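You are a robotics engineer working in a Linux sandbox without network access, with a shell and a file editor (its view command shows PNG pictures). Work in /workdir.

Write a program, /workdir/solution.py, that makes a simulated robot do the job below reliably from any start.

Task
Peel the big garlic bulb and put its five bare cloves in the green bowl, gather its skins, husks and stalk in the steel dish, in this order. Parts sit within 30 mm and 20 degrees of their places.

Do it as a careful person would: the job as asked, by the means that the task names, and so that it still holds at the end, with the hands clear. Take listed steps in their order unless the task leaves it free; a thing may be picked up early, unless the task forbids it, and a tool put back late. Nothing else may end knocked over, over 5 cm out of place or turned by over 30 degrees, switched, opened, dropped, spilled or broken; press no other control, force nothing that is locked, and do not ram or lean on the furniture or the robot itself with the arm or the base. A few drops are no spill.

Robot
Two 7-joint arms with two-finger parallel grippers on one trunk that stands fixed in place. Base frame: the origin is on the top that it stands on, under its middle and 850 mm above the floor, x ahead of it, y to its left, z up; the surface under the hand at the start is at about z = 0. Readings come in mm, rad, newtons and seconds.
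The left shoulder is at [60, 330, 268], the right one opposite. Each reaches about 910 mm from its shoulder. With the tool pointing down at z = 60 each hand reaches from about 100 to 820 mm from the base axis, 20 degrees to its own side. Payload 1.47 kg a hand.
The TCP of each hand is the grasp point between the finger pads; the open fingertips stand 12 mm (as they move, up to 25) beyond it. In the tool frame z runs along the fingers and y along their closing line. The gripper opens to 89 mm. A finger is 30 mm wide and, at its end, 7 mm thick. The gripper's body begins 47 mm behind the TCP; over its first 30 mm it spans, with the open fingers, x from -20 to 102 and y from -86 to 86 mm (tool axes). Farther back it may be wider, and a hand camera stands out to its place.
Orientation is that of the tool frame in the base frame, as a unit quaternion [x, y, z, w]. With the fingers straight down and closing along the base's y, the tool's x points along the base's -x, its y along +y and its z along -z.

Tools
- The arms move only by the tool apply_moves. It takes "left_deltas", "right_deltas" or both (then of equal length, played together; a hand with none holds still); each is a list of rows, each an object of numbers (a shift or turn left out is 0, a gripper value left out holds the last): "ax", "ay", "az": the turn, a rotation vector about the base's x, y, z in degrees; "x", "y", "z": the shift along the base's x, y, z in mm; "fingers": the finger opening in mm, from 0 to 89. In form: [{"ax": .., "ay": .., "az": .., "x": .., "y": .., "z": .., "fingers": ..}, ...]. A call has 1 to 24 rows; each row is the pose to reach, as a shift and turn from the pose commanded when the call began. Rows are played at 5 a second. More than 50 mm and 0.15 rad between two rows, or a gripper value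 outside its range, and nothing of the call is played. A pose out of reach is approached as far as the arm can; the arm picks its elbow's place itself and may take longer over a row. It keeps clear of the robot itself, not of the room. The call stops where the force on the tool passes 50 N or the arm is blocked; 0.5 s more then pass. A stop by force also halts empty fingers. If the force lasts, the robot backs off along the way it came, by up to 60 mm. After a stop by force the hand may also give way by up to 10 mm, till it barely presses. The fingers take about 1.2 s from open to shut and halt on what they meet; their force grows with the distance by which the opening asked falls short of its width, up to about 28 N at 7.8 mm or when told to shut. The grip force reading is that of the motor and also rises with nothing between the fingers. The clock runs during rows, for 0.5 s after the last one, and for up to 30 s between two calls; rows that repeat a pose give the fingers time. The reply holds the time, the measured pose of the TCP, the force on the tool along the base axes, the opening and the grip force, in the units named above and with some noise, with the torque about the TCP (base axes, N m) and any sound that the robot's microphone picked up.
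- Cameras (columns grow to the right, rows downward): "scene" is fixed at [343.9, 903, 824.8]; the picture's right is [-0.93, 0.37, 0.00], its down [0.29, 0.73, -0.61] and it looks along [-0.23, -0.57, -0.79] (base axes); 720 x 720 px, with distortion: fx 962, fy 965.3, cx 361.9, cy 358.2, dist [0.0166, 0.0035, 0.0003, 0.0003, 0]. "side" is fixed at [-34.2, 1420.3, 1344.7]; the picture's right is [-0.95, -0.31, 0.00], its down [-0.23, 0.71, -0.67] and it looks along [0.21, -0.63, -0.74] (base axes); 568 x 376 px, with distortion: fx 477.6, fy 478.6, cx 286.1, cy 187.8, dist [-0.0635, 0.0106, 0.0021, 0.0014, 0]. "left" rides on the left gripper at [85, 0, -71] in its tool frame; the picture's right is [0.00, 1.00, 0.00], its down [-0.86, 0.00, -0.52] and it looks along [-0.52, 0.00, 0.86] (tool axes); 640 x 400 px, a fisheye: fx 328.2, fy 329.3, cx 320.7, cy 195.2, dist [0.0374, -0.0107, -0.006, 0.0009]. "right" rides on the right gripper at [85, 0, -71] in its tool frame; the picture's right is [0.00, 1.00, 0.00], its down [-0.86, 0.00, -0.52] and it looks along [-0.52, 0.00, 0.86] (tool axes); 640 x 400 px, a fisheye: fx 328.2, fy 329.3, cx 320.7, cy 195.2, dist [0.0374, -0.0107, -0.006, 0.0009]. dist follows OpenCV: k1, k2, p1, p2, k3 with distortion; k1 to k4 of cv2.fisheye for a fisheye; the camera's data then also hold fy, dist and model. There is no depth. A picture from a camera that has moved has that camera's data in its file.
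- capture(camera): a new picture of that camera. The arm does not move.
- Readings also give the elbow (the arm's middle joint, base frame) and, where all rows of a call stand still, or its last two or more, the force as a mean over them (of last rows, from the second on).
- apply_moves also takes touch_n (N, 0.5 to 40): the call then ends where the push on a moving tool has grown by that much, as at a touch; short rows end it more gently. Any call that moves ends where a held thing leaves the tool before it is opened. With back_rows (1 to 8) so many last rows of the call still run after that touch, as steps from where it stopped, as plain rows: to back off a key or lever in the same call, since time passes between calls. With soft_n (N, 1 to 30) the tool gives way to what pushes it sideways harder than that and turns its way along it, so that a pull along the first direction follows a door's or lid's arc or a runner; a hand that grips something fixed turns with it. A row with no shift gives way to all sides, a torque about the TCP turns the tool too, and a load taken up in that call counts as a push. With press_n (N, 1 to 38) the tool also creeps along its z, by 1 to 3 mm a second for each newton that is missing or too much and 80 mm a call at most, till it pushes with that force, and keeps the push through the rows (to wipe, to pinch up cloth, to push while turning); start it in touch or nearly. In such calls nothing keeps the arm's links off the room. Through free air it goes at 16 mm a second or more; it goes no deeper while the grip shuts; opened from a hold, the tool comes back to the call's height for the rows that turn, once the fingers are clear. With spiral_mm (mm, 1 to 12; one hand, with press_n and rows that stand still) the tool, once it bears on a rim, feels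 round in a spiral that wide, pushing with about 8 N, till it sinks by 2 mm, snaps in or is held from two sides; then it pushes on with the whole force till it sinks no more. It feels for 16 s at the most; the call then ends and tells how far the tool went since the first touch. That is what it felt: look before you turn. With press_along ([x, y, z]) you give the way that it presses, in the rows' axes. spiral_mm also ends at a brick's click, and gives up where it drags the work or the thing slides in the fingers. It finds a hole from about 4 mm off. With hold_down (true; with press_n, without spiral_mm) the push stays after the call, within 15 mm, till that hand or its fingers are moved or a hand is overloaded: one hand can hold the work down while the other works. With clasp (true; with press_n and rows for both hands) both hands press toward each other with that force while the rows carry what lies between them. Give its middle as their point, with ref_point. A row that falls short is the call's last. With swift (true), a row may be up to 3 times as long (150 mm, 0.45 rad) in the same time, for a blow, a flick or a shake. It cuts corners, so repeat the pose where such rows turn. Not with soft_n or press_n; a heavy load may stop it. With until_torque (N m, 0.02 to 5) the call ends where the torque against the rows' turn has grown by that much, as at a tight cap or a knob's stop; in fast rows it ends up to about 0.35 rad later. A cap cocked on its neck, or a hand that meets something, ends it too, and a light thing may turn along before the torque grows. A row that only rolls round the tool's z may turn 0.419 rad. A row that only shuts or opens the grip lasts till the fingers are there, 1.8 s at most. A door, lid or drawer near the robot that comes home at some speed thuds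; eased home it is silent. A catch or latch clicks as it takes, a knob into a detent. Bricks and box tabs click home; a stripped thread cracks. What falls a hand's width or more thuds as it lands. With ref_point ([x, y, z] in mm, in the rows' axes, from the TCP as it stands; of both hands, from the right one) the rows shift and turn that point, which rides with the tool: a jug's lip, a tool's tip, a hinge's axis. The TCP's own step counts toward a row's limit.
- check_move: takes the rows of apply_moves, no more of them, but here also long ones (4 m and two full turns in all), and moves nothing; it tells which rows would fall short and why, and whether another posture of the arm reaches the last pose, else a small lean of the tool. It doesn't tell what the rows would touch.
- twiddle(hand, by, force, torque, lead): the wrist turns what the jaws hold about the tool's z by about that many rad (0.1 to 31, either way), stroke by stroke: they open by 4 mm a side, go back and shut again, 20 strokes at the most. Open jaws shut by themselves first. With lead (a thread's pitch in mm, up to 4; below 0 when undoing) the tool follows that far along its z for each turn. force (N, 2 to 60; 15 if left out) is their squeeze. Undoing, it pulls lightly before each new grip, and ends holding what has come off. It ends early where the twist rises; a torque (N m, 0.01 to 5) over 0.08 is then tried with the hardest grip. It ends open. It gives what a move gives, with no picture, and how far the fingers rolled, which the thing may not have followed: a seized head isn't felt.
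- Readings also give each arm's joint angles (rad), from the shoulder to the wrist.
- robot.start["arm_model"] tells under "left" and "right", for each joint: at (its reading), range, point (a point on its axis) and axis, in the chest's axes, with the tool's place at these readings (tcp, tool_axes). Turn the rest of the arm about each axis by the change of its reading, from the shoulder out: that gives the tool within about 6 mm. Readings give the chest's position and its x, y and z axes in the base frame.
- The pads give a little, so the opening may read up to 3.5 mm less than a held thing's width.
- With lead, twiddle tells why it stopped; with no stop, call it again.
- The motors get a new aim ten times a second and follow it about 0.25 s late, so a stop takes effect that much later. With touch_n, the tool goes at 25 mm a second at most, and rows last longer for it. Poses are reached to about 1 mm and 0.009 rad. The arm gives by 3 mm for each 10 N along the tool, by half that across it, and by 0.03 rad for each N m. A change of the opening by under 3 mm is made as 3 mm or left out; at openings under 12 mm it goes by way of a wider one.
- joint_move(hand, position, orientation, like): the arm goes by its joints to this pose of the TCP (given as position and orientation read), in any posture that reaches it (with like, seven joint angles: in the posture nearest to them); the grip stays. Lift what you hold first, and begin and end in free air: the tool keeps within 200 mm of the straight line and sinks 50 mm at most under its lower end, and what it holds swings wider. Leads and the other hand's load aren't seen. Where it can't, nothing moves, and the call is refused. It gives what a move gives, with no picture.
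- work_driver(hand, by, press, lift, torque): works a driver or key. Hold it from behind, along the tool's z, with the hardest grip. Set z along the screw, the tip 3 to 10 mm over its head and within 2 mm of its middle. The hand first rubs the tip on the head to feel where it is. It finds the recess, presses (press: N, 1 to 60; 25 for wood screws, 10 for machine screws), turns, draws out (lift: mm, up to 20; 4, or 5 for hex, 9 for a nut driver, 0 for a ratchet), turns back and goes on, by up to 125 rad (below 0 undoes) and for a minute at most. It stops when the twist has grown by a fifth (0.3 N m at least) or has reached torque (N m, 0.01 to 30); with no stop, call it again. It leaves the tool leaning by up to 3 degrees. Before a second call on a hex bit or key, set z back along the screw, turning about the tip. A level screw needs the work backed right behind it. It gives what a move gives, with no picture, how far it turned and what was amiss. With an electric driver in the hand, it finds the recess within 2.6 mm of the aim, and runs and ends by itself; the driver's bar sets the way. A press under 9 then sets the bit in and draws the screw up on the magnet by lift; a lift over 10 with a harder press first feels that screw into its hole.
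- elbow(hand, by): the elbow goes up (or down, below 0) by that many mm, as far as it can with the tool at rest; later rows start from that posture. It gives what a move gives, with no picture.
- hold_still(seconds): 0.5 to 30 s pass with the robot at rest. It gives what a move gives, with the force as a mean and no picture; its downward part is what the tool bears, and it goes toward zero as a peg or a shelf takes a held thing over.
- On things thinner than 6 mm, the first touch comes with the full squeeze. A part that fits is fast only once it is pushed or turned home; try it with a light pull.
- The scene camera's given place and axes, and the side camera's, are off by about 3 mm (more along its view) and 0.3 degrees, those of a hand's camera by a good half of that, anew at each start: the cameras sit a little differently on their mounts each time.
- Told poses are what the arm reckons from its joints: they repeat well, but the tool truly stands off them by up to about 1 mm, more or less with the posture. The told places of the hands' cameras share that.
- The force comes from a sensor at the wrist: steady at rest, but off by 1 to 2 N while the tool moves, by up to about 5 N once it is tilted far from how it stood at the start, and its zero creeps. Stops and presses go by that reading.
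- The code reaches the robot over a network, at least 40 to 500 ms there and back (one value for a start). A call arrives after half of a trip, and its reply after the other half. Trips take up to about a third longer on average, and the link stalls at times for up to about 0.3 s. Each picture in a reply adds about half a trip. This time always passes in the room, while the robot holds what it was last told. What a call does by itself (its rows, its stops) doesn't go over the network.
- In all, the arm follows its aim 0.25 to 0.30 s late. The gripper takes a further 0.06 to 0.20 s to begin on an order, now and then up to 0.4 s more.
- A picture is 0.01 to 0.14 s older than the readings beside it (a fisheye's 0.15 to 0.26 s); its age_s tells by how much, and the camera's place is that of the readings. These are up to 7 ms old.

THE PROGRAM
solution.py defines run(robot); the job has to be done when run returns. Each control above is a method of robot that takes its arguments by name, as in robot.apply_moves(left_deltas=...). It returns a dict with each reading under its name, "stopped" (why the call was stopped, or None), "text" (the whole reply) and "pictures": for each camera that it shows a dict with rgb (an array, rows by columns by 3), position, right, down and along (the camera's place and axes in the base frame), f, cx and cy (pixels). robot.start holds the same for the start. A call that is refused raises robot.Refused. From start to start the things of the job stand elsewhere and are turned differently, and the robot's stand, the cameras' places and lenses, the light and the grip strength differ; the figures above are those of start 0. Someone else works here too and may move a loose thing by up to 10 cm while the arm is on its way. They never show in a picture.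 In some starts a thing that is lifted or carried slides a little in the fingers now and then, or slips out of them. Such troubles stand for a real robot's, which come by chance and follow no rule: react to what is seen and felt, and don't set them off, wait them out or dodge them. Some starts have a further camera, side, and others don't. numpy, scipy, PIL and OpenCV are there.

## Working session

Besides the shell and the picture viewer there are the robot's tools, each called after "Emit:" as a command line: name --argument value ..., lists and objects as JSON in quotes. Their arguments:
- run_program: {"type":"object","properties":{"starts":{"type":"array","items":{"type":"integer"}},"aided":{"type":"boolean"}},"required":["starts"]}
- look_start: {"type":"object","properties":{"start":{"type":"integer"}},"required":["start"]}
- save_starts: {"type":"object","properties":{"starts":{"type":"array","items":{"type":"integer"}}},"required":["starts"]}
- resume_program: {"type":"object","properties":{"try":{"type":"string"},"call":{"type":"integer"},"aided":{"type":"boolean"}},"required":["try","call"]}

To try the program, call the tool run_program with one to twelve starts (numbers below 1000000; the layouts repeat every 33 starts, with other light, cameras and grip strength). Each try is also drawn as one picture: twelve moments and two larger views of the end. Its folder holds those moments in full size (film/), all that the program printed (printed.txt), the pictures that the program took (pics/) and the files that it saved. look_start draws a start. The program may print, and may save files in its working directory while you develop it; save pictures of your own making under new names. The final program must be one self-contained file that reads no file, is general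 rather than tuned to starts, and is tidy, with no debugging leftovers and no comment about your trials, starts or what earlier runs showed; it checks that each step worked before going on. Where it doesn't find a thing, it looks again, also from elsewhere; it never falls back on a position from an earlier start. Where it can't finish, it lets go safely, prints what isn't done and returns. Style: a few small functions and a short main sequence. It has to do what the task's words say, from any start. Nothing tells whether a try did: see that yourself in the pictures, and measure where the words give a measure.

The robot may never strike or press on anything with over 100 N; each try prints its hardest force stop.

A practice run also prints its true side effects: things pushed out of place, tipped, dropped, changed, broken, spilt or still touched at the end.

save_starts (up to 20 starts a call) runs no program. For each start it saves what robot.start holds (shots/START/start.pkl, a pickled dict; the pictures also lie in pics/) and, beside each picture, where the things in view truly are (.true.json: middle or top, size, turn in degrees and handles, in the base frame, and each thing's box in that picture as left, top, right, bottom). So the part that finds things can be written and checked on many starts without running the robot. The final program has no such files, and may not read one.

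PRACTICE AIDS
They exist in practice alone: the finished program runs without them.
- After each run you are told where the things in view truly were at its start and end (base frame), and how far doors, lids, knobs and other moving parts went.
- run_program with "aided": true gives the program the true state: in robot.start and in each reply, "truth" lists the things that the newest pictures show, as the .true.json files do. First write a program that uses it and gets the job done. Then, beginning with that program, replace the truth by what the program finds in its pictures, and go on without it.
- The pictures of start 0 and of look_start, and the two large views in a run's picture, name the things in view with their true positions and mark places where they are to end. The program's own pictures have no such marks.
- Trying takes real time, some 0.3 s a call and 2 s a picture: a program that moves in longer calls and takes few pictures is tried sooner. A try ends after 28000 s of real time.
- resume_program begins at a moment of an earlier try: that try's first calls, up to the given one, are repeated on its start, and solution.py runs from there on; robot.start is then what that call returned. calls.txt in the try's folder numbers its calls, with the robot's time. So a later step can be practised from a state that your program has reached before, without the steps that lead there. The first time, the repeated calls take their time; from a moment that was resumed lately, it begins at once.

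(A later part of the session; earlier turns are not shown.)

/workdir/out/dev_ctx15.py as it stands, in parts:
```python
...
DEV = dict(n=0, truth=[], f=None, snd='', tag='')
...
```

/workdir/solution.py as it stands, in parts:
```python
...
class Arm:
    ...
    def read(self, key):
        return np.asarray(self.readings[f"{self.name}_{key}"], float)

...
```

Emit:
run_program --starts '[23102,23105,23108,23111,23114,23118,23121,23124,23126,23128,23129,23132]'

```text
start 23102: the program ran to its end; ended at 1736 s after 1002 calls; force stops 0; side effects: none; picture: runs/135_start23102/film.png
truly, at the start (base frame, mm): bowl middle [65.0, 171.0, 34.0], turned -107.0 degrees; steel dish middle [239.0, -269.0, 30.0], turned 11.0 degrees; purple garlic husk middle [146.0, -43.0, 38.0], turned 57.0 degrees; purple garlic husk middle [130.0, -51.0, 38.0], turned 57.0 degrees; purple garlic husk middle [129.0, -69.0, 38.0], turned 57.0 degrees; purple garlic husk middle [149.0, -79.0, 38.0], turned 57.0 degrees; purple garlic husk middle [163.0, -57.0, 38.0], turned 57.0 degrees; big garlic skin middle [152.0, -46.0, 32.0], turned 57.0 degrees; big garlic skin middle [135.0, -73.0, 32.0], turned 57.0 degrees; big garlic stalk middle [144.0, -60.0, 52.0], turned 57.0 degrees; little garlic board middle [144.0, -60.0, 4.0], turned 57.0 degrees
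truly, at the end (base frame, mm): bowl middle [65.0, 171.0, 34.0], turned -107.0 degrees; big garlic clove middle [73.0, 192.0, 15.0], turned 160.0 degrees; big garlic clove middle [80.0, 164.0, 13.0], turned -23.0 degrees; big garlic clove middle [49.0, 164.0, 19.0], turned -137.0 degrees; big garlic clove middle [70.0, 142.0, 20.0], turned -175.0 degrees; big garlic clove middle [58.0, 191.0, 11.0], turned 101.0 degrees; steel dish middle [239.0, -269.0, 30.0], turned 11.0 degrees; purple garlic husk middle [190.0, -262.0, 15.0], turned -36.0 degrees; purple garlic husk middle [254.0, -291.0, 14.0], turned -101.0 degrees; purple garlic husk middle [250.0, -300.0, 15.0], turned 113.0 degrees; purple garlic husk middle [226.0, -240.0, 7.0], turned -46.0 degrees; purple garlic husk middle [254.0, -249.0, 16.0], turned -14.0 degrees; big garlic skin middle [166.0, -243.0, 21.0], turned 133.0 degrees; big garlic skin middle [280.0, -267.0, 19.0], turned 145.0 degrees; big garlic stalk middle [234.0, -286.0, 22.0], turned -86.0 degrees; ramekin middle [350.0, 810.0, 23.0], turned 90.0 degrees
truly, parts that move: right pantry cupboard door turns from 0 (shut) to 90 (open) degrees: 0 at the start, 0 to 0 on the way, 0 at the end

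start 23105: the program ran to its end; ended at 1318 s after 887 calls; force stops 0; side effects: none; picture: runs/135_start23105/film.png
truly, at the start (base frame, mm): bowl middle [394.0, -206.0, 34.0], turned -1.0 degrees; steel dish middle [238.0, 82.0, 30.0], turned -112.0 degrees; purple garlic husk middle [185.0, -129.0, 38.0], turned -91.0 degrees; purple garlic husk middle [195.0, -114.0, 38.0], turned -90.0 degrees; purple garlic husk middle [186.0, -98.0, 38.0], turned -91.0 degrees; purple garlic husk middle [164.0, -100.0, 38.0], turned -91.0 degrees; purple garlic husk middle [164.0, -126.0, 38.0], turned -91.0 degrees; big garlic skin middle [178.0, -129.0, 32.0], turned -91.0 degrees; big garlic skin middle [179.0, -98.0, 32.0], turned -91.0 degrees; big garlic stalk middle [179.0, -113.0, 52.0], turned -91.0 degrees
truly, at the end (base frame, mm): bowl middle [480.0, -200.0, 34.0], turned 0.0 degrees; big garlic clove middle [470.0, -219.0, 10.0], turned 76.0 degrees; big garlic clove middle [448.0, -209.0, 16.0], turned -60.0 degrees; big garlic clove middle [477.0, -174.0, 10.0], turned 176.0 degrees; big garlic clove middle [496.0, -198.0, 9.0], turned 76.0 degrees; big garlic clove middle [479.0, -200.0, 19.0], turned -6.0 degrees; steel dish middle [238.0, 82.0, 30.0], turned -112.0 degrees; purple garlic husk middle [207.0, 82.0, 12.0], turned -118.0 degrees; purple garlic husk middle [282.0, 106.0, 13.0], turned -144.0 degrees; purple garlic husk middle [279.0, 76.0, 15.0], turned 53.0 degrees; purple garlic husk middle [222.0, 140.0, 22.0], turned -147.0 degrees; purple garlic husk middle [190.0, 39.0, 14.0], turned -126.0 degrees; big garlic skin middle [242.0, 52.0, 21.0], turned 38.0 degrees; big garlic skin middle [242.0, 119.0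, 19.0], turned 44.0 degrees; big garlic stalk middle [243.0, 67.0, 19.0], turned -152.0 degrees; garlic bulb middle [290.0, 661.0, 27.0], turned -109.0 degrees

start 23108: the program ran to its end; ended at 1311 s after 876 calls; force stops 0; side effects: none; picture: runs/135_start23108/film.png
truly, at the start (base frame, mm): bowl middle [209.0, -46.0, 34.0], turned 132.0 degrees; big garlic clove middle [208.0, 198.0, 26.0], turned -95.0 degrees; big garlic clove middle [185.0, 174.0, 26.0], turned -95.0 degrees; steel dish middle [241.0, 502.0, 30.0], turned -116.0 degrees; purple garlic husk middle [206.0, 168.0, 38.0], turned -95.0 degrees; purple garlic husk middle [216.0, 183.0, 38.0], turned -95.0 degrees; purple garlic husk middle [208.0, 200.0, 38.0], turned -95.0 degrees; purple garlic husk middle [186.0, 198.0, 38.0], turned -95.0 degrees; purple garlic husk middle [184.0, 173.0, 38.0], turned -95.0 degrees; big garlic skin middle [199.0, 169.0, 32.0], turned -95.0 degrees; big garlic skin middle [201.0, 200.0, 32.0], turned -95.0 degrees; big garlic stalk middle [200.0, 184.0, 52.0], turned -95.0 degrees; little garlic board middle [200.0, 184.0, 4.0], turned -95.0 degrees
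truly, at the end (base frame, mm): bowl middle [209.0, -46.0, 34.0], turned 132.0 degrees; big garlic clove middle [243.0, -44.0, 12.0], turned -162.0 degrees; big garlic clove middle [220.0, -37.0, 15.0], turned -165.0 degrees; big garlic clove middle [216.0, -68.0, 15.0], turned -15.0 degrees; big garlic clove middle [200.0, -60.0, 11.0], turned 31.0 degrees; big garlic clove middle [187.0, -43.0, 13.0], turned -59.0 degrees; steel dish middle [241.0, 502.0, 30.0], turned -116.0 degrees; purple garlic husk middle [212.0, 520.0, 15.0], turned 180.0 degrees; purple garlic husk middle [301.0, 532.0, 14.0], turned -53.0 degrees; purple garlic husk middle [262.0, 485.0, 15.0], turned -166.0 degrees; purple garlic husk middle [198.0, 490.0, 14.0], turned -96.0 degrees; purple garlic husk middle [223.0, 564.0, 17.0], turned 122.0 degrees; big garlic skin middle [195.0, 454.0, 24.0], turned -135.0 degrees; big garlic skin middle [266.0, 519.0, 17.0], turned 122.0 degrees; big garlic stalk middle [244.0, 488.0, 12.0], turned -54.0 degrees; little garlic board middle [200.0, 184.0, 4.0], turned -95.0 degrees

start 23111: the program ran to its end; ended at 1315 s after 897 calls; force stops 0; side effects: none; picture: runs/135_start23111/film.png
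truly, at the start (base frame, mm): bowl middle [252.0, -407.0, 34.0], turned -21.0 degrees; big garlic clove middle [225.0, -144.0, 26.0], turned -117.0 degrees; big garlic clove middle [219.0, -111.0, 26.0], turned -117.0 degrees; steel dish middle [213.0, 92.0, 30.0], turned -99.0 degrees; purple garlic husk middle [225.0, -145.0, 38.0], turned -117.0 degrees; purple garlic husk middle [240.0, -135.0, 38.0], turned -117.0 degrees; purple garlic husk middle [239.0, -117.0, 38.0], turned -117.0 degrees; purple garlic husk middle [218.0, -110.0, 38.0], turned -117.0 degrees; purple garlic husk middle [207.0, -133.0, 38.0], turned -117.0 degrees; big garlic skin middle [219.0, -142.0, 32.0], turned -117.0 degrees; big garlic skin middle [233.0, -114.0, 32.0], turned -117.0 degrees; big garlic stalk middle [226.0, -128.0, 52.0], turned -117.0 degrees; little garlic board middle [226.0, -128.0, 4.0], turned -117.0 degrees
truly, at the end (base frame, mm): bowl middle [252.0, -407.0, 34.0], turned -21.0 degrees; big garlic clove middle [257.0, -402.0, 15.0], turned -159.0 degrees; big garlic clove middle [230.0, -406.0, 10.0], turned 11.0 degrees; big garlic clove middle [259.0, -428.0, 15.0], turned -23.0 degrees; big garlic clove middle [268.0, -380.0, 9.0], turned 139.0 degrees; big garlic clove middle [251.0, -408.0, 22.0], turned 17.0 degrees; steel dish middle [213.0, 92.0, 30.0], turned -99.0 degrees; purple garlic husk middle [196.0, 102.0, 16.0], turned 73.0 degrees; purple garlic husk middle [259.0, 133.0, 14.0], turned -127.0 degrees; purple garlic husk middle [262.0, 86.0, 15.0], turned 40.0 degrees; purple garlic husk middle [189.0, 149.0, 19.0], turned -152.0 degrees; purple garlic husk middle [165.0, 55.0, 21.0], turned 71.0 degrees; big garlic skin middle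 [194.0, 49.0, 19.0], turned -153.0 degrees; big garlic skin middle [204.0, 131.0, 21.0], turned 47.0 degrees; big garlic stalk middle [228.0, 82.0, 16.0], turned -151.0 degrees; garlic bulb middle [279.0, 603.0, 27.0], turned -117.0 degrees

start 23114: the program ran to its end; ended at 1936 s after 1086 calls; force stops 0; side effects: none; picture: runs/135_start23114/film.png
truly, at the start (base frame, mm): bowl middle [166.0, 16.0, 34.0], turned -131.0 degrees; steel dish middle [247.0, 441.0, 30.0], turned -159.0 degrees; purple garlic husk middle [173.0, 208.0, 38.0], turned -90.0 degrees; purple garlic husk middle [182.0, 224.0, 38.0], turned -90.0 degrees; purple garlic husk middle [173.0, 240.0, 38.0], turned -90.0 degrees; purple garlic husk middle [151.0, 237.0, 38.0], turned -90.0 degrees; purple garlic husk middle [151.0, 211.0, 38.0], turned -90.0 degrees; big garlic skin middle [166.0, 208.0, 32.0], turned -90.0 degrees; big garlic skin middle [166.0, 240.0, 32.0], turned -90.0 degrees; big garlic stalk middle [166.0, 224.0, 52.0], turned -90.0 degrees
truly, at the end (base frame, mm): bowl middle [166.0, 16.0, 34.0], turned -131.0 degrees; big garlic clove middle [167.0, 13.0, 20.0], turned 17.0 degrees; big garlic clove middle [185.0, 21.0, 15.0], turned 156.0 degrees; big garlic clove middle [164.0, -6.0, 10.0], turned -121.0 degrees; big garlic clove middle [156.0, 28.0, 14.0], turned 25.0 degrees; big garlic clove middle [144.0, 8.0, 16.0], turned 16.0 degrees; steel dish middle [247.0, 441.0, 30.0], turned -159.0 degrees; purple garlic husk middle [287.0, 498.0, 15.0], turned -45.0 degrees; purple garlic husk middle [290.0, 420.0, 21.0], turned -81.0 degrees; purple garlic husk middle [267.0, 387.0, 22.0], turned 55.0 degrees; purple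 garlic husk middle [188.0, 455.0, 17.0], turned -4.0 degrees; purple garlic husk middle [223.0, 481.0, 14.0], turned 142.0 degrees; big garlic skin middle [255.0, 401.0, 19.0], turned 60.0 degrees; big garlic skin middle [291.0, 466.0, 19.0], turned 105.0 degrees; big garlic stalk middle [238.0, 430.0, 11.0], turned -61.0 degrees; mortar middle [248.0, -712.0, 45.0], turned -90.0 degrees

start 23118: the program ran to its end; ended at 1328 s after 801 calls; force stops 0; side effects: none; picture: runs/135_start23118/film.png
truly, at the start (base frame, mm): bowl middle [431.0, -194.0, 34.0], turned -60.0 degrees; big garlic clove middle [160.0, -47.0, 26.0], turned -79.0 degrees; steel dish middle [262.0, 194.0, 30.0], turned -30.0 degrees; purple garlic husk middle [181.0, -47.0, 38.0], turned -79.0 degrees; purple garlic husk middle [187.0, -30.0, 38.0], turned -79.0 degrees; purple garlic husk middle [175.0, -16.0, 38.0], turned -79.0 degrees; purple garlic husk middle [154.0, -23.0, 38.0], turned -79.0 degrees; purple garlic husk middle [159.0, -48.0, 38.0], turned -79.0 degrees; big garlic skin middle [174.0, -48.0, 32.0], turned -79.0 degrees; big garlic skin middle [168.0, -17.0, 32.0], turned -79.0 degrees; big garlic stalk middle [171.0, -33.0, 52.0], turned -79.0 degrees; little garlic board middle [171.0, -33.0, 4.0], turned -79.0 degrees
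truly, at the end (base frame, mm): bowl middle [431.0, -194.0, 34.0], turned -60.0 degrees; big garlic clove middle [420.0, -219.0, 11.0], turned 82.0 degrees; big garlic clove middle [427.0, -199.0, 19.0], turned 51.0 degrees; big garlic clove middle [425.0, -172.0, 15.0], turned 0.0 degrees; big garlic clove middle [447.0, -194.0, 9.0], turned -115.0 degrees; big garlic clove middle [403.0, -199.0, 9.0], turned -110.0 degrees; steel dish middle [262.0, 194.0, 30.0], turned -30.0 degrees; purple garlic husk middle [240.0, 249.0, 15.0], turned -99.0 degrees; purple garlic husk middle [243.0, 159.0, 14.0], turned -100.0 degrees; purple garlic husk middle [279.0, 220.0, 15.0], turned 2.0 degrees; purple garlic husk middle [285.0, 125.0, 16.0], turned 54.0 degrees; purple garlic husk middle [193.0, 189.0, 16.0], turned -167.0 degrees; big garlic skin middle [307.0, 194.0, 17.0], turned 73.0 degrees; big garlic skin middle [215.0, 189.0, 17.0], turned 63.0 degrees; big garlic stalk middle [288.0, 209.0, 11.0], turned -100.0 degrees; garlic bulb middle [276.0, 764.0, 27.0], turned -92.0 degrees

start 23121: the program ran to its end; ended at 1502 s after 914 calls; force stops 1, the hardest at 50 N; side effects: none; picture: runs/135_start23121/film.png
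truly, at the start (base frame, mm): bowl middle [268.0, 209.0, 34.0], turned -93.0 degrees; steel dish middle [260.0, -183.0, 30.0], turned 97.0 degrees; purple garlic husk middle [255.0, 45.0, 38.0], turned 103.0 degrees; purple garlic husk middle [249.0, 27.0, 38.0], turned 103.0 degrees; purple garlic husk middle [262.0, 14.0, 38.0], turned 103.0 degrees; purple garlic husk middle [282.0, 22.0, 38.0], turned 103.0 degrees; purple garlic husk middle [277.0, 47.0, 38.0], turned 103.0 degrees; big garlic skin middle [262.0, 46.0, 32.0], turned 103.0 degrees; big garlic skin middle [269.0, 16.0, 32.0], turned 103.0 degrees; big garlic stalk middle [265.0, 31.0, 52.0], turned 103.0 degrees; little garlic board middle [265.0, 31.0, 4.0], turned 103.0 degrees
truly, at the end (base frame, mm): bowl middle [268.0, 209.0, 34.0], turned -93.0 degrees; big garlic clove middle [249.0, 185.0, 16.0], turned -120.0 degrees; big garlic clove middle [292.0, 212.0, 15.0], turned 22.0 degrees; big garlic clove middle [271.0, 197.0, 15.0], turned 76.0 degrees; big garlic clove middle [258.0, 215.0, 14.0], turned 167.0 degrees; big garlic clove middle [272.0, 230.0, 14.0], turned -42.0 degrees; steel dish middle [260.0, -183.0, 30.0], turned 97.0 degrees; purple garlic husk middle [283.0, -138.0, 9.0], turned 98.0 degrees; purple garlic husk middle [315.0, -181.0, 14.0], turned 144.0 degrees; purple garlic husk middle [197.0, -144.0, 9.0], turned 179.0 degrees; purple garlic husk middle [221.0, -180.0, 21.0], turned 89.0 degrees; purple garlic husk middle [266.0, -256.0, 8.0], turned 127.0 degrees; big garlic skin middle [213.0, -232.0, 18.0], turned -166.0 degrees; big garlic skin middle [241.0, -159.0, 18.0], turned -35.0 degrees; big garlic stalk middle [285.0, -193.0, 11.0], turned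 140.0 degrees; garlic bulb middle [149.0, -738.0, 27.0], turned 107.0 degrees
At 1022 s the left hand has lost its hold.

start 23124: the program ran to its end; ended at 1350 s after 800 calls; force stops 0; side effects: none; picture: runs/135_start23124/film.png
truly, at the start (base frame, mm): bowl middle [297.0, 290.0, 34.0], turned -18.0 degrees; steel dish middle [228.0, -170.0, 30.0], turned 156.0 degrees; purple garlic husk middle [224.0, 121.0, 38.0], turned 88.0 degrees; purple garlic husk middle [213.0, 106.0, 38.0], turned 88.0 degrees; purple garlic husk middle [222.0, 89.0, 38.0], turned 88.0 degrees; purple garlic husk middle [244.0, 91.0, 38.0], turned 88.0 degrees; purple garlic husk middle [245.0, 117.0, 38.0], turned 88.0 degrees; big garlic skin middle [231.0, 121.0, 32.0], turned 88.0 degrees; big garlic skin middle [229.0, 89.0, 32.0], turned 88.0 degrees; big garlic stalk middle [230.0, 105.0, 52.0], turned 88.0 degrees; little garlic board middle [230.0, 105.0, 4.0], turned 88.0 degrees
truly, at the end (base frame, mm): bowl middle [297.0, 290.0, 34.0], turned -18.0 degrees; big garlic clove middle [287.0, 294.0, 10.0], turned -105.0 degrees; big garlic clove middle [321.0, 285.0, 15.0], turned 145.0 degrees; big garlic clove middle [305.0, 257.0, 12.0], turned -117.0 degrees; big garlic clove middle [302.0, 276.0, 22.0], turned -166.0 degrees; big garlic clove middle [308.0, 309.0, 14.0], turned -18.0 degrees; steel dish middle [228.0, -170.0, 30.0], turned 156.0 degrees; purple garlic husk middle [241.0, -196.0, 17.0], turned -60.0 degrees; purple garlic husk middle [217.0, -205.0, 14.0], turned 83.0 degrees; purple garlic husk middle [218.0, -100.0, 9.0], turned -60.0 degrees; purple garlic husk middle [228.0, -153.0, 14.0], turned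 152.0 degrees; purple garlic husk middle [153.0, -176.0, 14.0], turned 157.0 degrees; big garlic skin middle [265.0, -179.0, 19.0], turned 120.0 degrees; big garlic skin middle [200.0, -153.0, 19.0], turned 167.0 degrees; big garlic stalk middle [246.0, -161.0, 11.0], turned 121.0 degrees; garlic bulb middle [117.0, -664.0, 27.0], turned 63.0 degrees
truly, parts that move: right pantry cupboard door turns from 0 (shut) to 90 (open) degrees: 0 at the start, 0 to 0 on the way, 0 at the end

start 23126: the program ran to its end; ended at 1482 s after 952 calls; force stops 0; side effects: none; picture: runs/135_start23126/film.png
truly, at the start (base frame, mm): bowl middle [207.0, -108.0, 34.0], turned -146.0 degrees; steel dish middle [253.0, 428.0, 30.0], turned -132.0 degrees; purple garlic husk middle [223.0, 174.0, 38.0], turned -108.0 degrees; purple garlic husk middle [237.0, 186.0, 38.0], turned -108.0 degrees; purple garlic husk middle [233.0, 204.0, 38.0], turned -108.0 degrees; purple garlic husk middle [211.0, 208.0, 38.0], turned -108.0 degrees; purple garlic husk middle [203.0, 184.0, 38.0], turned -108.0 degrees; big garlic skin middle [217.0, 176.0, 32.0], turned -108.0 degrees; big garlic skin middle [226.0, 206.0, 32.0], turned -108.0 degrees; big garlic stalk middle [221.0, 191.0, 52.0], turned -108.0 degrees; little garlic board middle [221.0, 191.0, 4.0], turned -108.0 degrees
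truly, at the end (base frame, mm): bowl middle [207.0, -108.0, 34.0], turned -146.0 degrees; big garlic clove middle [180.0, -128.0, 12.0], turned 123.0 degrees; big garlic clove middle [207.0, -102.0, 10.0], turned -24.0 degrees; big garlic clove middle [213.0, -129.0, 15.0], turned -108.0 degrees; big garlic clove middle [229.0, -102.0, 14.0], turned 72.0 degrees; big garlic clove middle [180.0, -101.0, 9.0], turned -69.0 degrees; steel dish middle [253.0, 428.0, 30.0], turned -132.0 degrees; purple garlic husk middle [235.0, 452.0, 15.0], turned 90.0 degrees; purple garlic husk middle [190.0, 411.0, 14.0], turned -54.0 degrees; purple garlic husk middle [247.0, 393.0, 15.0], turned 143.0 degrees; purple garlic husk middle [322.0, 443.0, 7.0], turned 100.0 degrees; purple garlic husk middle [257.0, 464.0, 17.0], turned -63.0 degrees; big garlic skin middle [248.0, 348.0, 18.0], turned -57.0 degrees; big garlic skin middle [277.0, 434.0, 19.0], turned 122.0 degrees; big garlic stalk middle [257.0, 414.0, 20.0], turned 109.0 degrees; mortar middle [248.0, -712.0, 45.0], turned -90.0 degrees

start 23128: the program ran to its end; ended at 1316 s after 799 calls; force stops 0; side effects: none; picture: runs/135_start23128/film.png
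truly, at the start (base frame, mm): bowl middle [418.0, -215.0, 34.0], turned 68.0 degrees; steel dish middle [188.0, 121.0, 30.0], turned -82.0 degrees; purple garlic husk middle [221.0, -125.0, 38.0], turned -93.0 degrees; purple garlic husk middle [232.0, -109.0, 38.0], turned -93.0 degrees; purple garlic husk middle [223.0, -93.0, 38.0], turned -93.0 degrees; purple garlic husk middle [201.0, -95.0, 38.0], turned -93.0 degrees; purple garlic husk middle [200.0, -121.0, 38.0], turned -93.0 degrees; big garlic skin middle [214.0, -124.0, 32.0], turned -93.0 degrees; big garlic skin middle [216.0, -93.0, 32.0], turned -93.0 degrees; big garlic stalk middle [215.0, -109.0, 52.0], turned -93.0 degrees; little garlic board middle [215.0, -109.0, 4.0], turned -93.0 degrees
truly, at the end (base frame, mm): bowl middle [418.0, -215.0, 34.0], turned 68.0 degrees; big garlic clove middle [447.0, -218.0, 11.0], turned -164.0 degrees; big garlic clove middle [415.0, -244.0, 14.0], turned 138.0 degrees; big garlic clove middle [419.0, -191.0, 15.0], turned 15.0 degrees; big garlic clove middle [396.0, -212.0, 14.0], turned -132.0 degrees; big garlic clove middle [423.0, -224.0, 16.0], turned 157.0 degrees; steel dish middle [188.0, 121.0, 30.0], turned -82.0 degrees; purple garlic husk middle [159.0, 47.0, 12.0], turned -144.0 degrees; purple garlic husk middle [214.0, 161.0, 14.0], turned -151.0 degrees; purple garlic husk middle [210.0, 125.0, 15.0], turned 72.0 degrees; purple garlic husk middle [153.0, 100.0, 14.0], turned -176.0 degrees; purple garlic husk middle [140.0, 150.0, 14.0], turned -161.0 degrees; big garlic skin middle [209.0, 90.0, 17.0], turned 52.0 degrees; big garlic skin middle [164.0, 150.0, 17.0], turned 53.0 degrees; big garlic stalk middle [195.0, 109.0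, 12.0], turned -120.0 degrees; garlic bulb middle [258.0, 629.0, 27.0], turned -94.0 degrees

start 23129: the program ran to its end; ended at 1169 s after 804 calls; force stops 0; side effects: none; picture: runs/135_start23129/film.png
truly, at the start (base frame, mm): bowl middle [266.0, -314.0, 34.0], turned -107.0 degrees; steel dish middle [168.0, 89.0, 30.0], turned -86.0 degrees; purple garlic husk middle [204.0, -132.0, 38.0], turned -100.0 degrees; purple garlic husk middle [216.0, -118.0, 38.0], turned -100.0 degrees; purple garlic husk middle [209.0, -101.0, 38.0], turned -100.0 degrees; purple garlic husk middle [187.0, -100.0, 38.0], turned -100.0 degrees; purple garlic husk middle [183.0, -126.0, 38.0], turned -100.0 degrees; big garlic skin middle [197.0, -131.0, 32.0], turned -100.0 degrees; big garlic skin middle [202.0, -100.0, 32.0], turned -100.0 degrees; big garlic stalk middle [200.0, -116.0, 52.0], turned -100.0 degrees
truly, at the end (base frame, mm): bowl middle [266.0, -314.0, 34.0], turned -107.0 degrees; big garlic clove middle [282.0, -300.0, 15.0], turned -170.0 degrees; big garlic clove middle [257.0, -316.0, 13.0], turned 68.0 degrees; big garlic clove middle [252.0, -292.0, 14.0], turned 106.0 degrees; big garlic clove middle [274.0, -321.0, 14.0], turned -37.0 degrees; big garlic clove middle [236.0, -324.0, 18.0], turned -5.0 degrees; steel dish middle [168.0, 89.0, 30.0], turned -86.0 degrees; purple garlic husk middle [140.0, 25.0, 15.0], turned 53.0 degrees; purple garlic husk middle [139.0, 133.0, 27.0], turned -170.0 degrees; purple garlic husk middle [215.0, 93.0, 15.0], turned 106.0 degrees; purple garlic husk middle [184.0, 168.0, 21.0], turned -135.0 degrees; purple garlic husk middle [138.0, 84.0, 17.0], turned -2.0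 degrees; big garlic skin middle [186.0, 53.0, 19.0], turned 43.0 degrees; big garlic skin middle [144.0, 145.0, 19.0], turned 20.0 degrees; big garlic stalk middle [182.0, 74.0, 19.0], turned -114.0 degrees; garlic bulb middle [268.0, 638.0, 27.0], turned -92.0 degrees

start 23132: the program ran to its end; ended at 819 s after 550 calls; force stops 0; side effects: none; picture: runs/135_start23132/film.png
truly, at the start (base frame, mm): bowl middle [193.0, 137.0, 34.0], turned 87.0 degrees; steel dish middle [268.0, -313.0, 30.0], turned 102.0 degrees; purple garlic husk middle [234.0, -106.0, 38.0], turned 92.0 degrees; purple garlic husk middle [225.0, -122.0, 38.0], turned 92.0 degrees; purple garlic husk middle [235.0, -137.0, 38.0], turned 92.0 degrees; purple garlic husk middle [257.0, -134.0, 38.0], turned 92.0 degrees; purple garlic husk middle [256.0, -108.0, 38.0], turned 92.0 degrees; big garlic skin middle [241.0, -106.0, 32.0], turned 92.0 degrees; big garlic skin middle [242.0, -137.0, 32.0], turned 92.0 degrees; big garlic stalk middle [242.0, -121.0, 52.0], turned 92.0 degrees; little garlic board middle [242.0, -121.0, 4.0], turned 92.0 degrees
truly, at the end (base frame, mm): bowl middle [193.0, 137.0, 34.0], turned 87.0 degrees; big garlic clove middle [341.0, 54.0, 18.0], turned 98.0 degrees; big garlic clove middle [354.0, 4.0, 8.0], turned 118.0 degrees; big garlic clove middle [345.0, 25.0, 18.0], turned 98.0 degrees; big garlic clove middle [364.0, 31.0, 18.0], turned 98.0 degrees; big garlic clove middle [361.0, 54.0, 18.0], turned 98.0 degrees; steel dish middle [268.0, -313.0, 30.0], turned 102.0 degrees; purple garlic husk middle [303.0, 51.0, 5.0], turned -9.0 degrees; purple garlic husk middle [366.0, 8.0, 9.0], turned 118.0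 degrees; purple garlic husk middle [345.0, 24.0, 29.0], turned 97.0 degrees; purple garlic husk middle [366.0, 30.0, 29.0], turned 101.0 degrees; purple garlic husk middle [362.0, 56.0, 30.0], turned 98.0 degrees; big garlic skin middle [404.0, -478.0, 15.0], turned -152.0 degrees; big garlic skin middle [394.0, 9.0, 21.0], turned 172.0 degrees; big garlic stalk middle [349.0, 41.0, 44.0], turned 98.0 degrees; ramekin middle [400.0, 760.0, 23.0], turned 90.0 degrees
Not done: a skin doesn't come off.
Not known to be in the bowl: 5 clove(s).
Not known to be in the dish: 2 skin(s).
Not known to be in the dish: 5 husk(s).
Not known to be in the dish: 1 stalk(s).
```

```bash
cd /workdir && md5sum solution.py out/final_v3.py && python3 - <<'E'
import numpy as np
R={23102:((65,171),[(73,192),(80,164),(49,164),(70,142),(58,191)],(239,-269,11),[(190,-262),(254,-291),(250,-300),(226,-240),(254,-249),(166,-243),(280,-267),(234,-286)]),
23105:((480,-200),[(470,-219),(448,-209),(477,-174),(496,-198),(479,-200)],(238,82,-112),[(207,82),(282,106),(279,76),(222,140),(190,39),(242,52),(242,119),(243,67)]),
23108:((209,-46),[(243,-44),(220,-37),(216,-68),(200,-60),(187,-43)],(241,502,-116),[(212,520),(301,532),(262,485),(198,490),(223,564),(195,454),(266,519),(244,488)]),
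23111:((252,-407),[(257,-402),(230,-406),(259,-428),(268,-380),(251,-408)],(213,92,-99),[(196,102),(259,133),(262,86),(189,149),(165,55),(194,49),(204,131),(228,82)]),
23114:((166,16),[(167,13),(185,21),(164,-6),(156,28),(144,8)],(247,441,-159),[(287,498),(290,420),(267,387),(188,455),(223,481),(255,401),(291,466),(238,430)]),
23118:((431,-194),[(420,-219),(427,-199),(425,-172),(447,-194),(403,-199)],(262,194,-30),[(240,249),(243,159),(279,220),(285,125),(193,189),(307,194),(215,189),(288,209)]),
23121:((268,209),[(249,185),(292,212),(271,197),(258,215),(272,230)],(260,-183,97),[(283,-138),(315,-181),(197,-144),(221,-180),(266,-256),(213,-232),(241,-159),(285,-193)]),
23124:((297,290),[(287,294),(321,285),(305,257),(302,276),(308,309)],(228,-170,156),[(241,-196),(217,-205),(218,-100),(228,-153),(153,-176),(265,-179),(200,-153),(246,-161)]),
23126:((207,-108),[(180,-128),(207,-102),(213,-129),(229,-102),(180,-101)],(253,428,-132),[(235,452),(190,411),(247,393),(322,443),(257,464),(248,348),(277,434),(257,414)]),
23128:((418,-215),[(447,-218),(415,-244),(419,-191),(396,-212),(423,-224)],(188,121,-82),[(159,47),(214,161),(210,125),(153,100),(140,150),(209,90),(164,150),(195,109)]),
23129:((266,-314),[(282,-300),(257,-316),(252,-292),(274,-321),(236,-324)],(168,89,-86),[(140,25),(139,133),(215,93),(184,168),(138,84),(186,53),(144,145),(182,74)])}
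for k,(b,c,d,p) in R.items():
    a=np.radians(d[2]); M=np.array([[np.cos(a),np.sin(a)],[-np.sin(a),np.cos(a)]])
    print(k,'clove r max %.0f'%np.linalg.norm(np.array(c)-b,axis=1).max(),'peel max',abs((np.array(p)-d[:2])@M.T).max(0).round())
E
ls runs/135_start23132/pics | grep png | tr '\n' ' '; echo; sed -n 30,130p runs/135_start23132/calls.txt | awk '{printf "%s:%s:%s ", $1,$2,substr($4,1,3)}'; echo; grep -v "apply_moves$\|joint_move$\|capture$" runs/135_start23121/calls.txt | head
```

```text
a0329c5310e32da0dc6ee476068d58c3  solution.py
a0329c5310e32da0dc6ee476068d58c3  out/final_v3.py
23102 clove r max 29 peel max [67. 39.]
23105 clove r max 33 peel max [58. 40.]
23108 clove r max 34 peel max [63. 43.]
23111 clove r max 31 peel max [53. 49.]
23114 clove r max 23 peel max [58. 58.]
23118 clove r max 28 peel max [57. 48.]
23121 clove r max 31 peel max [73. 58.]
23124 clove r max 34 peel max [66. 60.]
23126 clove r max 34 peel max [63. 50.]
23128 clove r max 29 peel max [69. 43.]
23129 clove r max 32 peel max [78. 47.]
000_left.png 000_right.png 000_scene.png 000_side.png 009_left.png 012_left.png 015_right.png 018_right.png 026_left.png 028_left.png 056_right.png 060_right.png 061_left.png 066_right.png 070_right.png 071_left.png 075_right.png 076_left.png 092_right.png 093_left.png 122_right.png 123_left.png 139_right.png 140_left.png 159_right.png 160_left.png 175_right.png 176_left.png 191_right.png 192_left.png 196_right.png 197_left.png 200_right.png 201_left.png 204_right.png 208_right.png 211_right.png 212_left.png 215_right.png 216_left.png 220_right.png 221_left.png 228_right.png 232_right.png 233_left.png 236_right.png 237_left.png 240_right.png 241_left.png 248_right.png 251_right.png 252_left.png 255_right.png 256_left.png 260_right.png 261_left.png 267_right.png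 271_right.png 272_left.png 275_right.png 276_left.png 279_right.png 280_left.png 287_right.png 290_right.png 291_left.png 294_right.png 295_left.png 299_right.png 300_left.png 302_right.png 305_right.png 308_right.png 309_left.png 312_right.png 313_left.png 317_right.png 318_left.png 325_right.png 328_right.png 329_left.png 333_right.png 334_left.png 337_right.png 338_left.png 345_right.png 348_right.png 349_left.png 353_right.png 354_left.png 357_right.png 358_left.png 364_right.png 368_right.png 369_left.png 372_right.png 373_left.png 376_right.png 377_left.png 383_right.png 387_right.png 388_left.png 391_right.png 392_left.png 395_right.png 396_left.png 399_right.png 402_right.png 405_right.png 406_left.png 410_right.png 411_left.png 414_right.png 415_left.png 421_right.png 424_right.png 425_left.png 428_right.png 429_left.png 433_right.png 434_left.png 441_right.png 444_right.png 445_left.png 448_right.png 449_left.png 452_right.png 453_left.png 461_right.png 464_right.png 465_left.png 468_right.png 469_left.png 472_right.png 473_left.png 480_right.png 483_right.png 484_left.png 487_right.png 488_left.png 491_right.png 492_left.png 494_right.png 497_right.png 500_right.png 501_left.png 505_right.png 506_left.png 509_right.png 510_left.png 517_right.png 520_right.png 521_left.png 524_right.png 525_left.png 528_right.png 529_left.png 537_right.png 540_right.png 541_left.png 544_right.png 545_left.png 548_right.png 549_left.png 556_right.png 560_right.png 561_left.png 564_right.png 565_left.png 568_right.png 569_left.png 575_right.png 578_right.png 579_left.png 582_right.png 583_left.png 586_right.png 587_left.png 590_right.png 593_right.png 
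30:64.0:app 31:65.2:app 32:66.5:app 33:68.2:app 34:69.8:app 35:71.1:app 36:72.9:joi 37:74.0:app 38:75.8:joi 39:78.6:joi 40:80.7:app 41:81.9:app 42:84.4:app 43:84.7:cap 44:86.9:app 45:89.6:app 46:89.9:cap 47:90.4:cap 48:92.8:app 49:94.0:app 50:96.4:app 51:96.7:cap 52:99.0:app 53:101.6:app 54:101.9:cap 55:102.3:cap 56:108.5:app 57:109.7:app 58:110.1:cap 59:110.7:cap 60:113.2:app 61:115.7:app 62:117.3:app 63:118.5:app 64:119.8:app 65:121.0:app 66:122.1:app 67:123.4:app 68:124.4:app 69:125.9:app 70:127.5:app 71:128.7:app 72:129.1:cap 73:129.5:cap 74:131.2:app 75:133.7:app 76:135.3:app 77:136.6:app 78:137.8:app 79:139.1:app 80:140.4:app 81:141.6:app 82:142.9:app 83:144.1:app 84:145.4:app 85:146.8:app 86:147.9:app 87:150.7:joi 88:153.3:joi 89:155.0:app 90:157.1:app 91:158.5:app 92:159.7:app 93:161.2:app 94:163.8:joi 95:166.6:joi 96:169.9:app 97:171.1:app 98:171.4:cap 99:171.9:cap 100:174.0:app 101:176.5:app 102:178.1:app 103:179.4:app 104:180.7:app 105:181.9:app 106:182.9:app 107:184.2:app 108:185.2:app 109:186.6:app 110:188.3:app 111:189.6:app 112:190.9:app 113:191.2:cap 114:191.6:cap 115:193.3:app 116:195.7:app 117:197.4:app 118:198.6:app 119:199.9:app 120:201.1:app 121:202.3:app 122:203.6:app 123:204.8:app 124:206.1:app 125:207.1:app 126:208.4:app 127:209.5:app 128:210.7:app 129:212.3:app 130:213.6:app 
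```

View /workdir/runs/135_start23132/film.png

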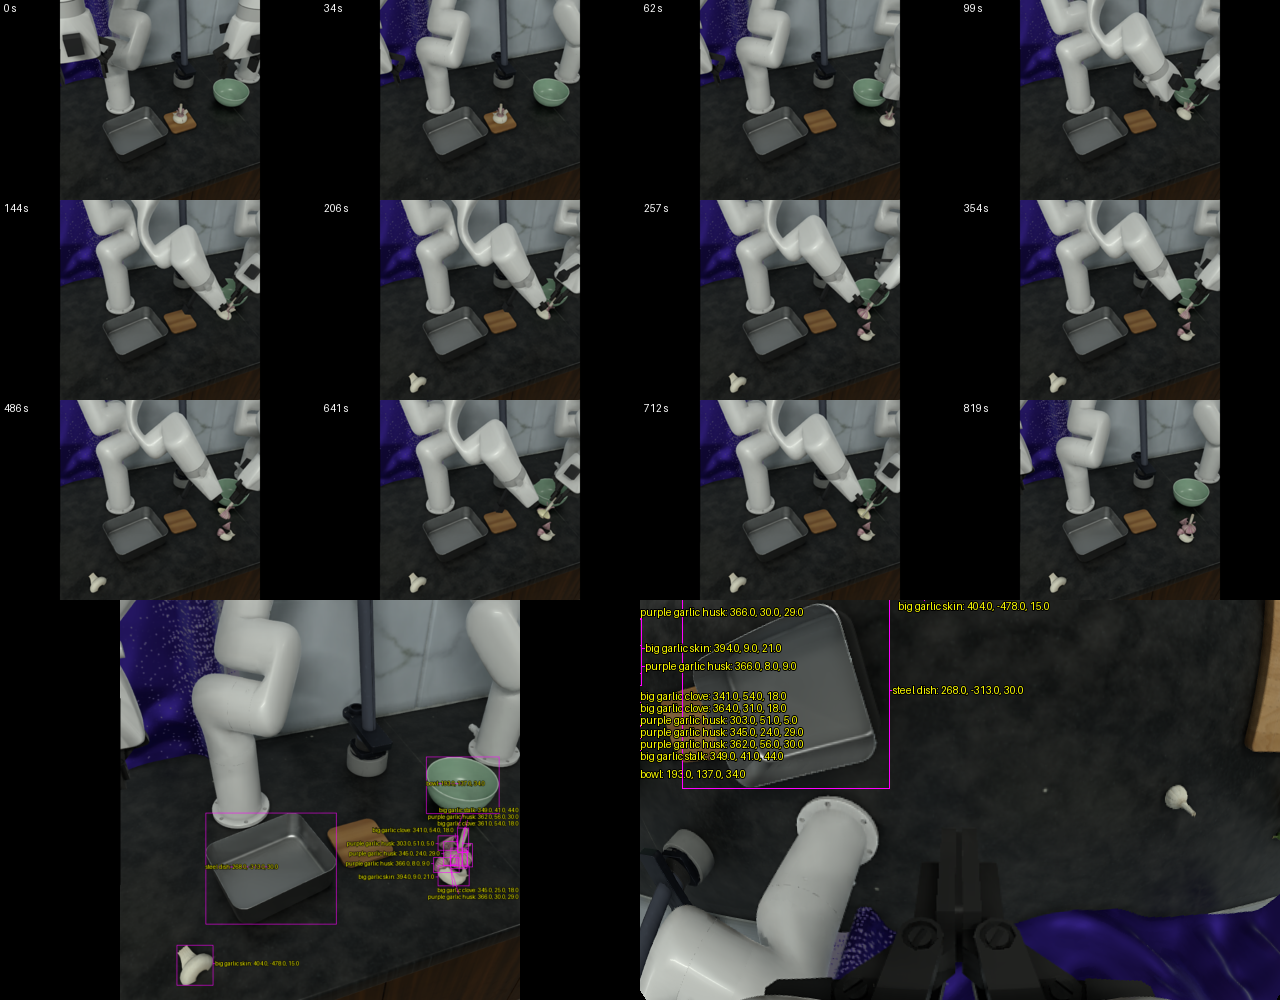

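View /workdir/runs/135_start23121/film.png

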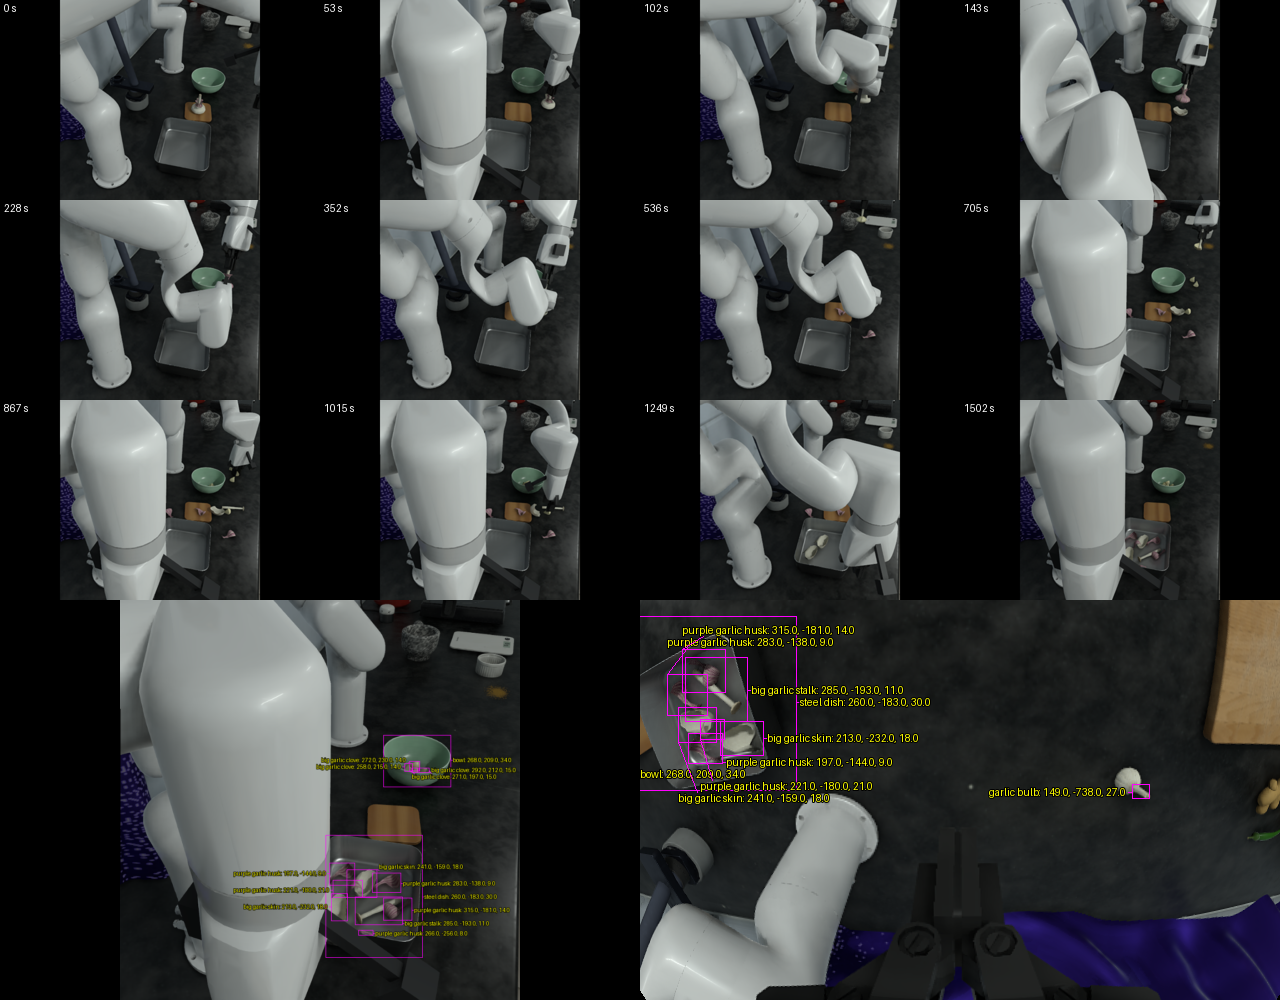

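```bash
cd /workdir && md5sum solution.py runs/135_start23102/solution.py && python3 -c "import ast;ast.parse(open('solution.py').read());print('parses')" && grep -n "^import\|^from\|print(\|#" solution.py | grep -v "# ---" ; grep -c "open(\|pickle\|truth\|DEV" solution.py; tail -24 solution.py
```

```text
a0329c5310e32da0dc6ee476068d58c3  solution.py
a0329c5310e32da0dc6ee476068d58c3  runs/135_start23102/solution.py
parses
6:from collections import namedtuple
7:from contextlib import suppress
8:from itertools import product
10:import cv2
11:import numpy as np
12:from scipy import interpolate, ndimage, optimize, spatial
13:from scipy.spatial.transform import Rotation
16:NEAR, FAR = 275, 690    # the distances from its base between which an arm works upright
17:FRONT, HIGH = 375, 200  # a hand travels behind this x and above this z
18:BRINK, WALL = 510, 585  # things are worked on behind this x, so that a hand over them stays behind that one
186:            print(f"At {reply['clock']:.0f} s the {self.name} hand has lost its hold.")
266:# Its frame has z along the stalk and a skin's tab toward x; z = 0 is the counter while it stands on its board.
389:# A piece's points are its plan, origin is its angle on the bulb, failed lists the closing directions that missed it.
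1123:    # The last joint winds on as the arm sinks. With the camera uppermost it is near its limit, so it is wound first.
1360:        print(f"Not done: {reason}.")
1364:        print(f"Not known to be in the {VESSELS[kind]}: {counter.missing(kind)} {kind}(s).")
0

def run(robot):
    readings = dict(robot.start)
    counter = Counter([Arm(robot, name, readings) for name in ("left", "right")])
    try:
        about = counter.strays(counter.search("bulb", "bowl", "dish"), WHOLE)
        counter.foreign = [piece for piece in about if apart(piece.place, counter.place("bulb")) > 60]
        bulb = take_bulb(counter)
        bulb.regrip(103)
        bulb.calibrate()
        strip(bulb, "skin", pull_off)
        strip(bulb, "husk", pull_off)
        bulb.regrip(82)
        bulb.sight()
        strip(bulb, "clove", press_off)
        lay_stalk(bulb)
        gather(counter, ["clove"])
        gather(counter, ["clove", "skin", "husk", "stalk"])
    except (GiveUp, robot.Refused) as reason:
        print(f"Not done: {reason}.")
        for arm in sorted(counter.arms, key=Arm.holds):
            let_go(counter, arm)
    for kind in filter(counter.missing, COUNTS):
        print(f"Not known to be in the {VESSELS[kind]}: {counter.missing(kind)} {kind}(s).")
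```

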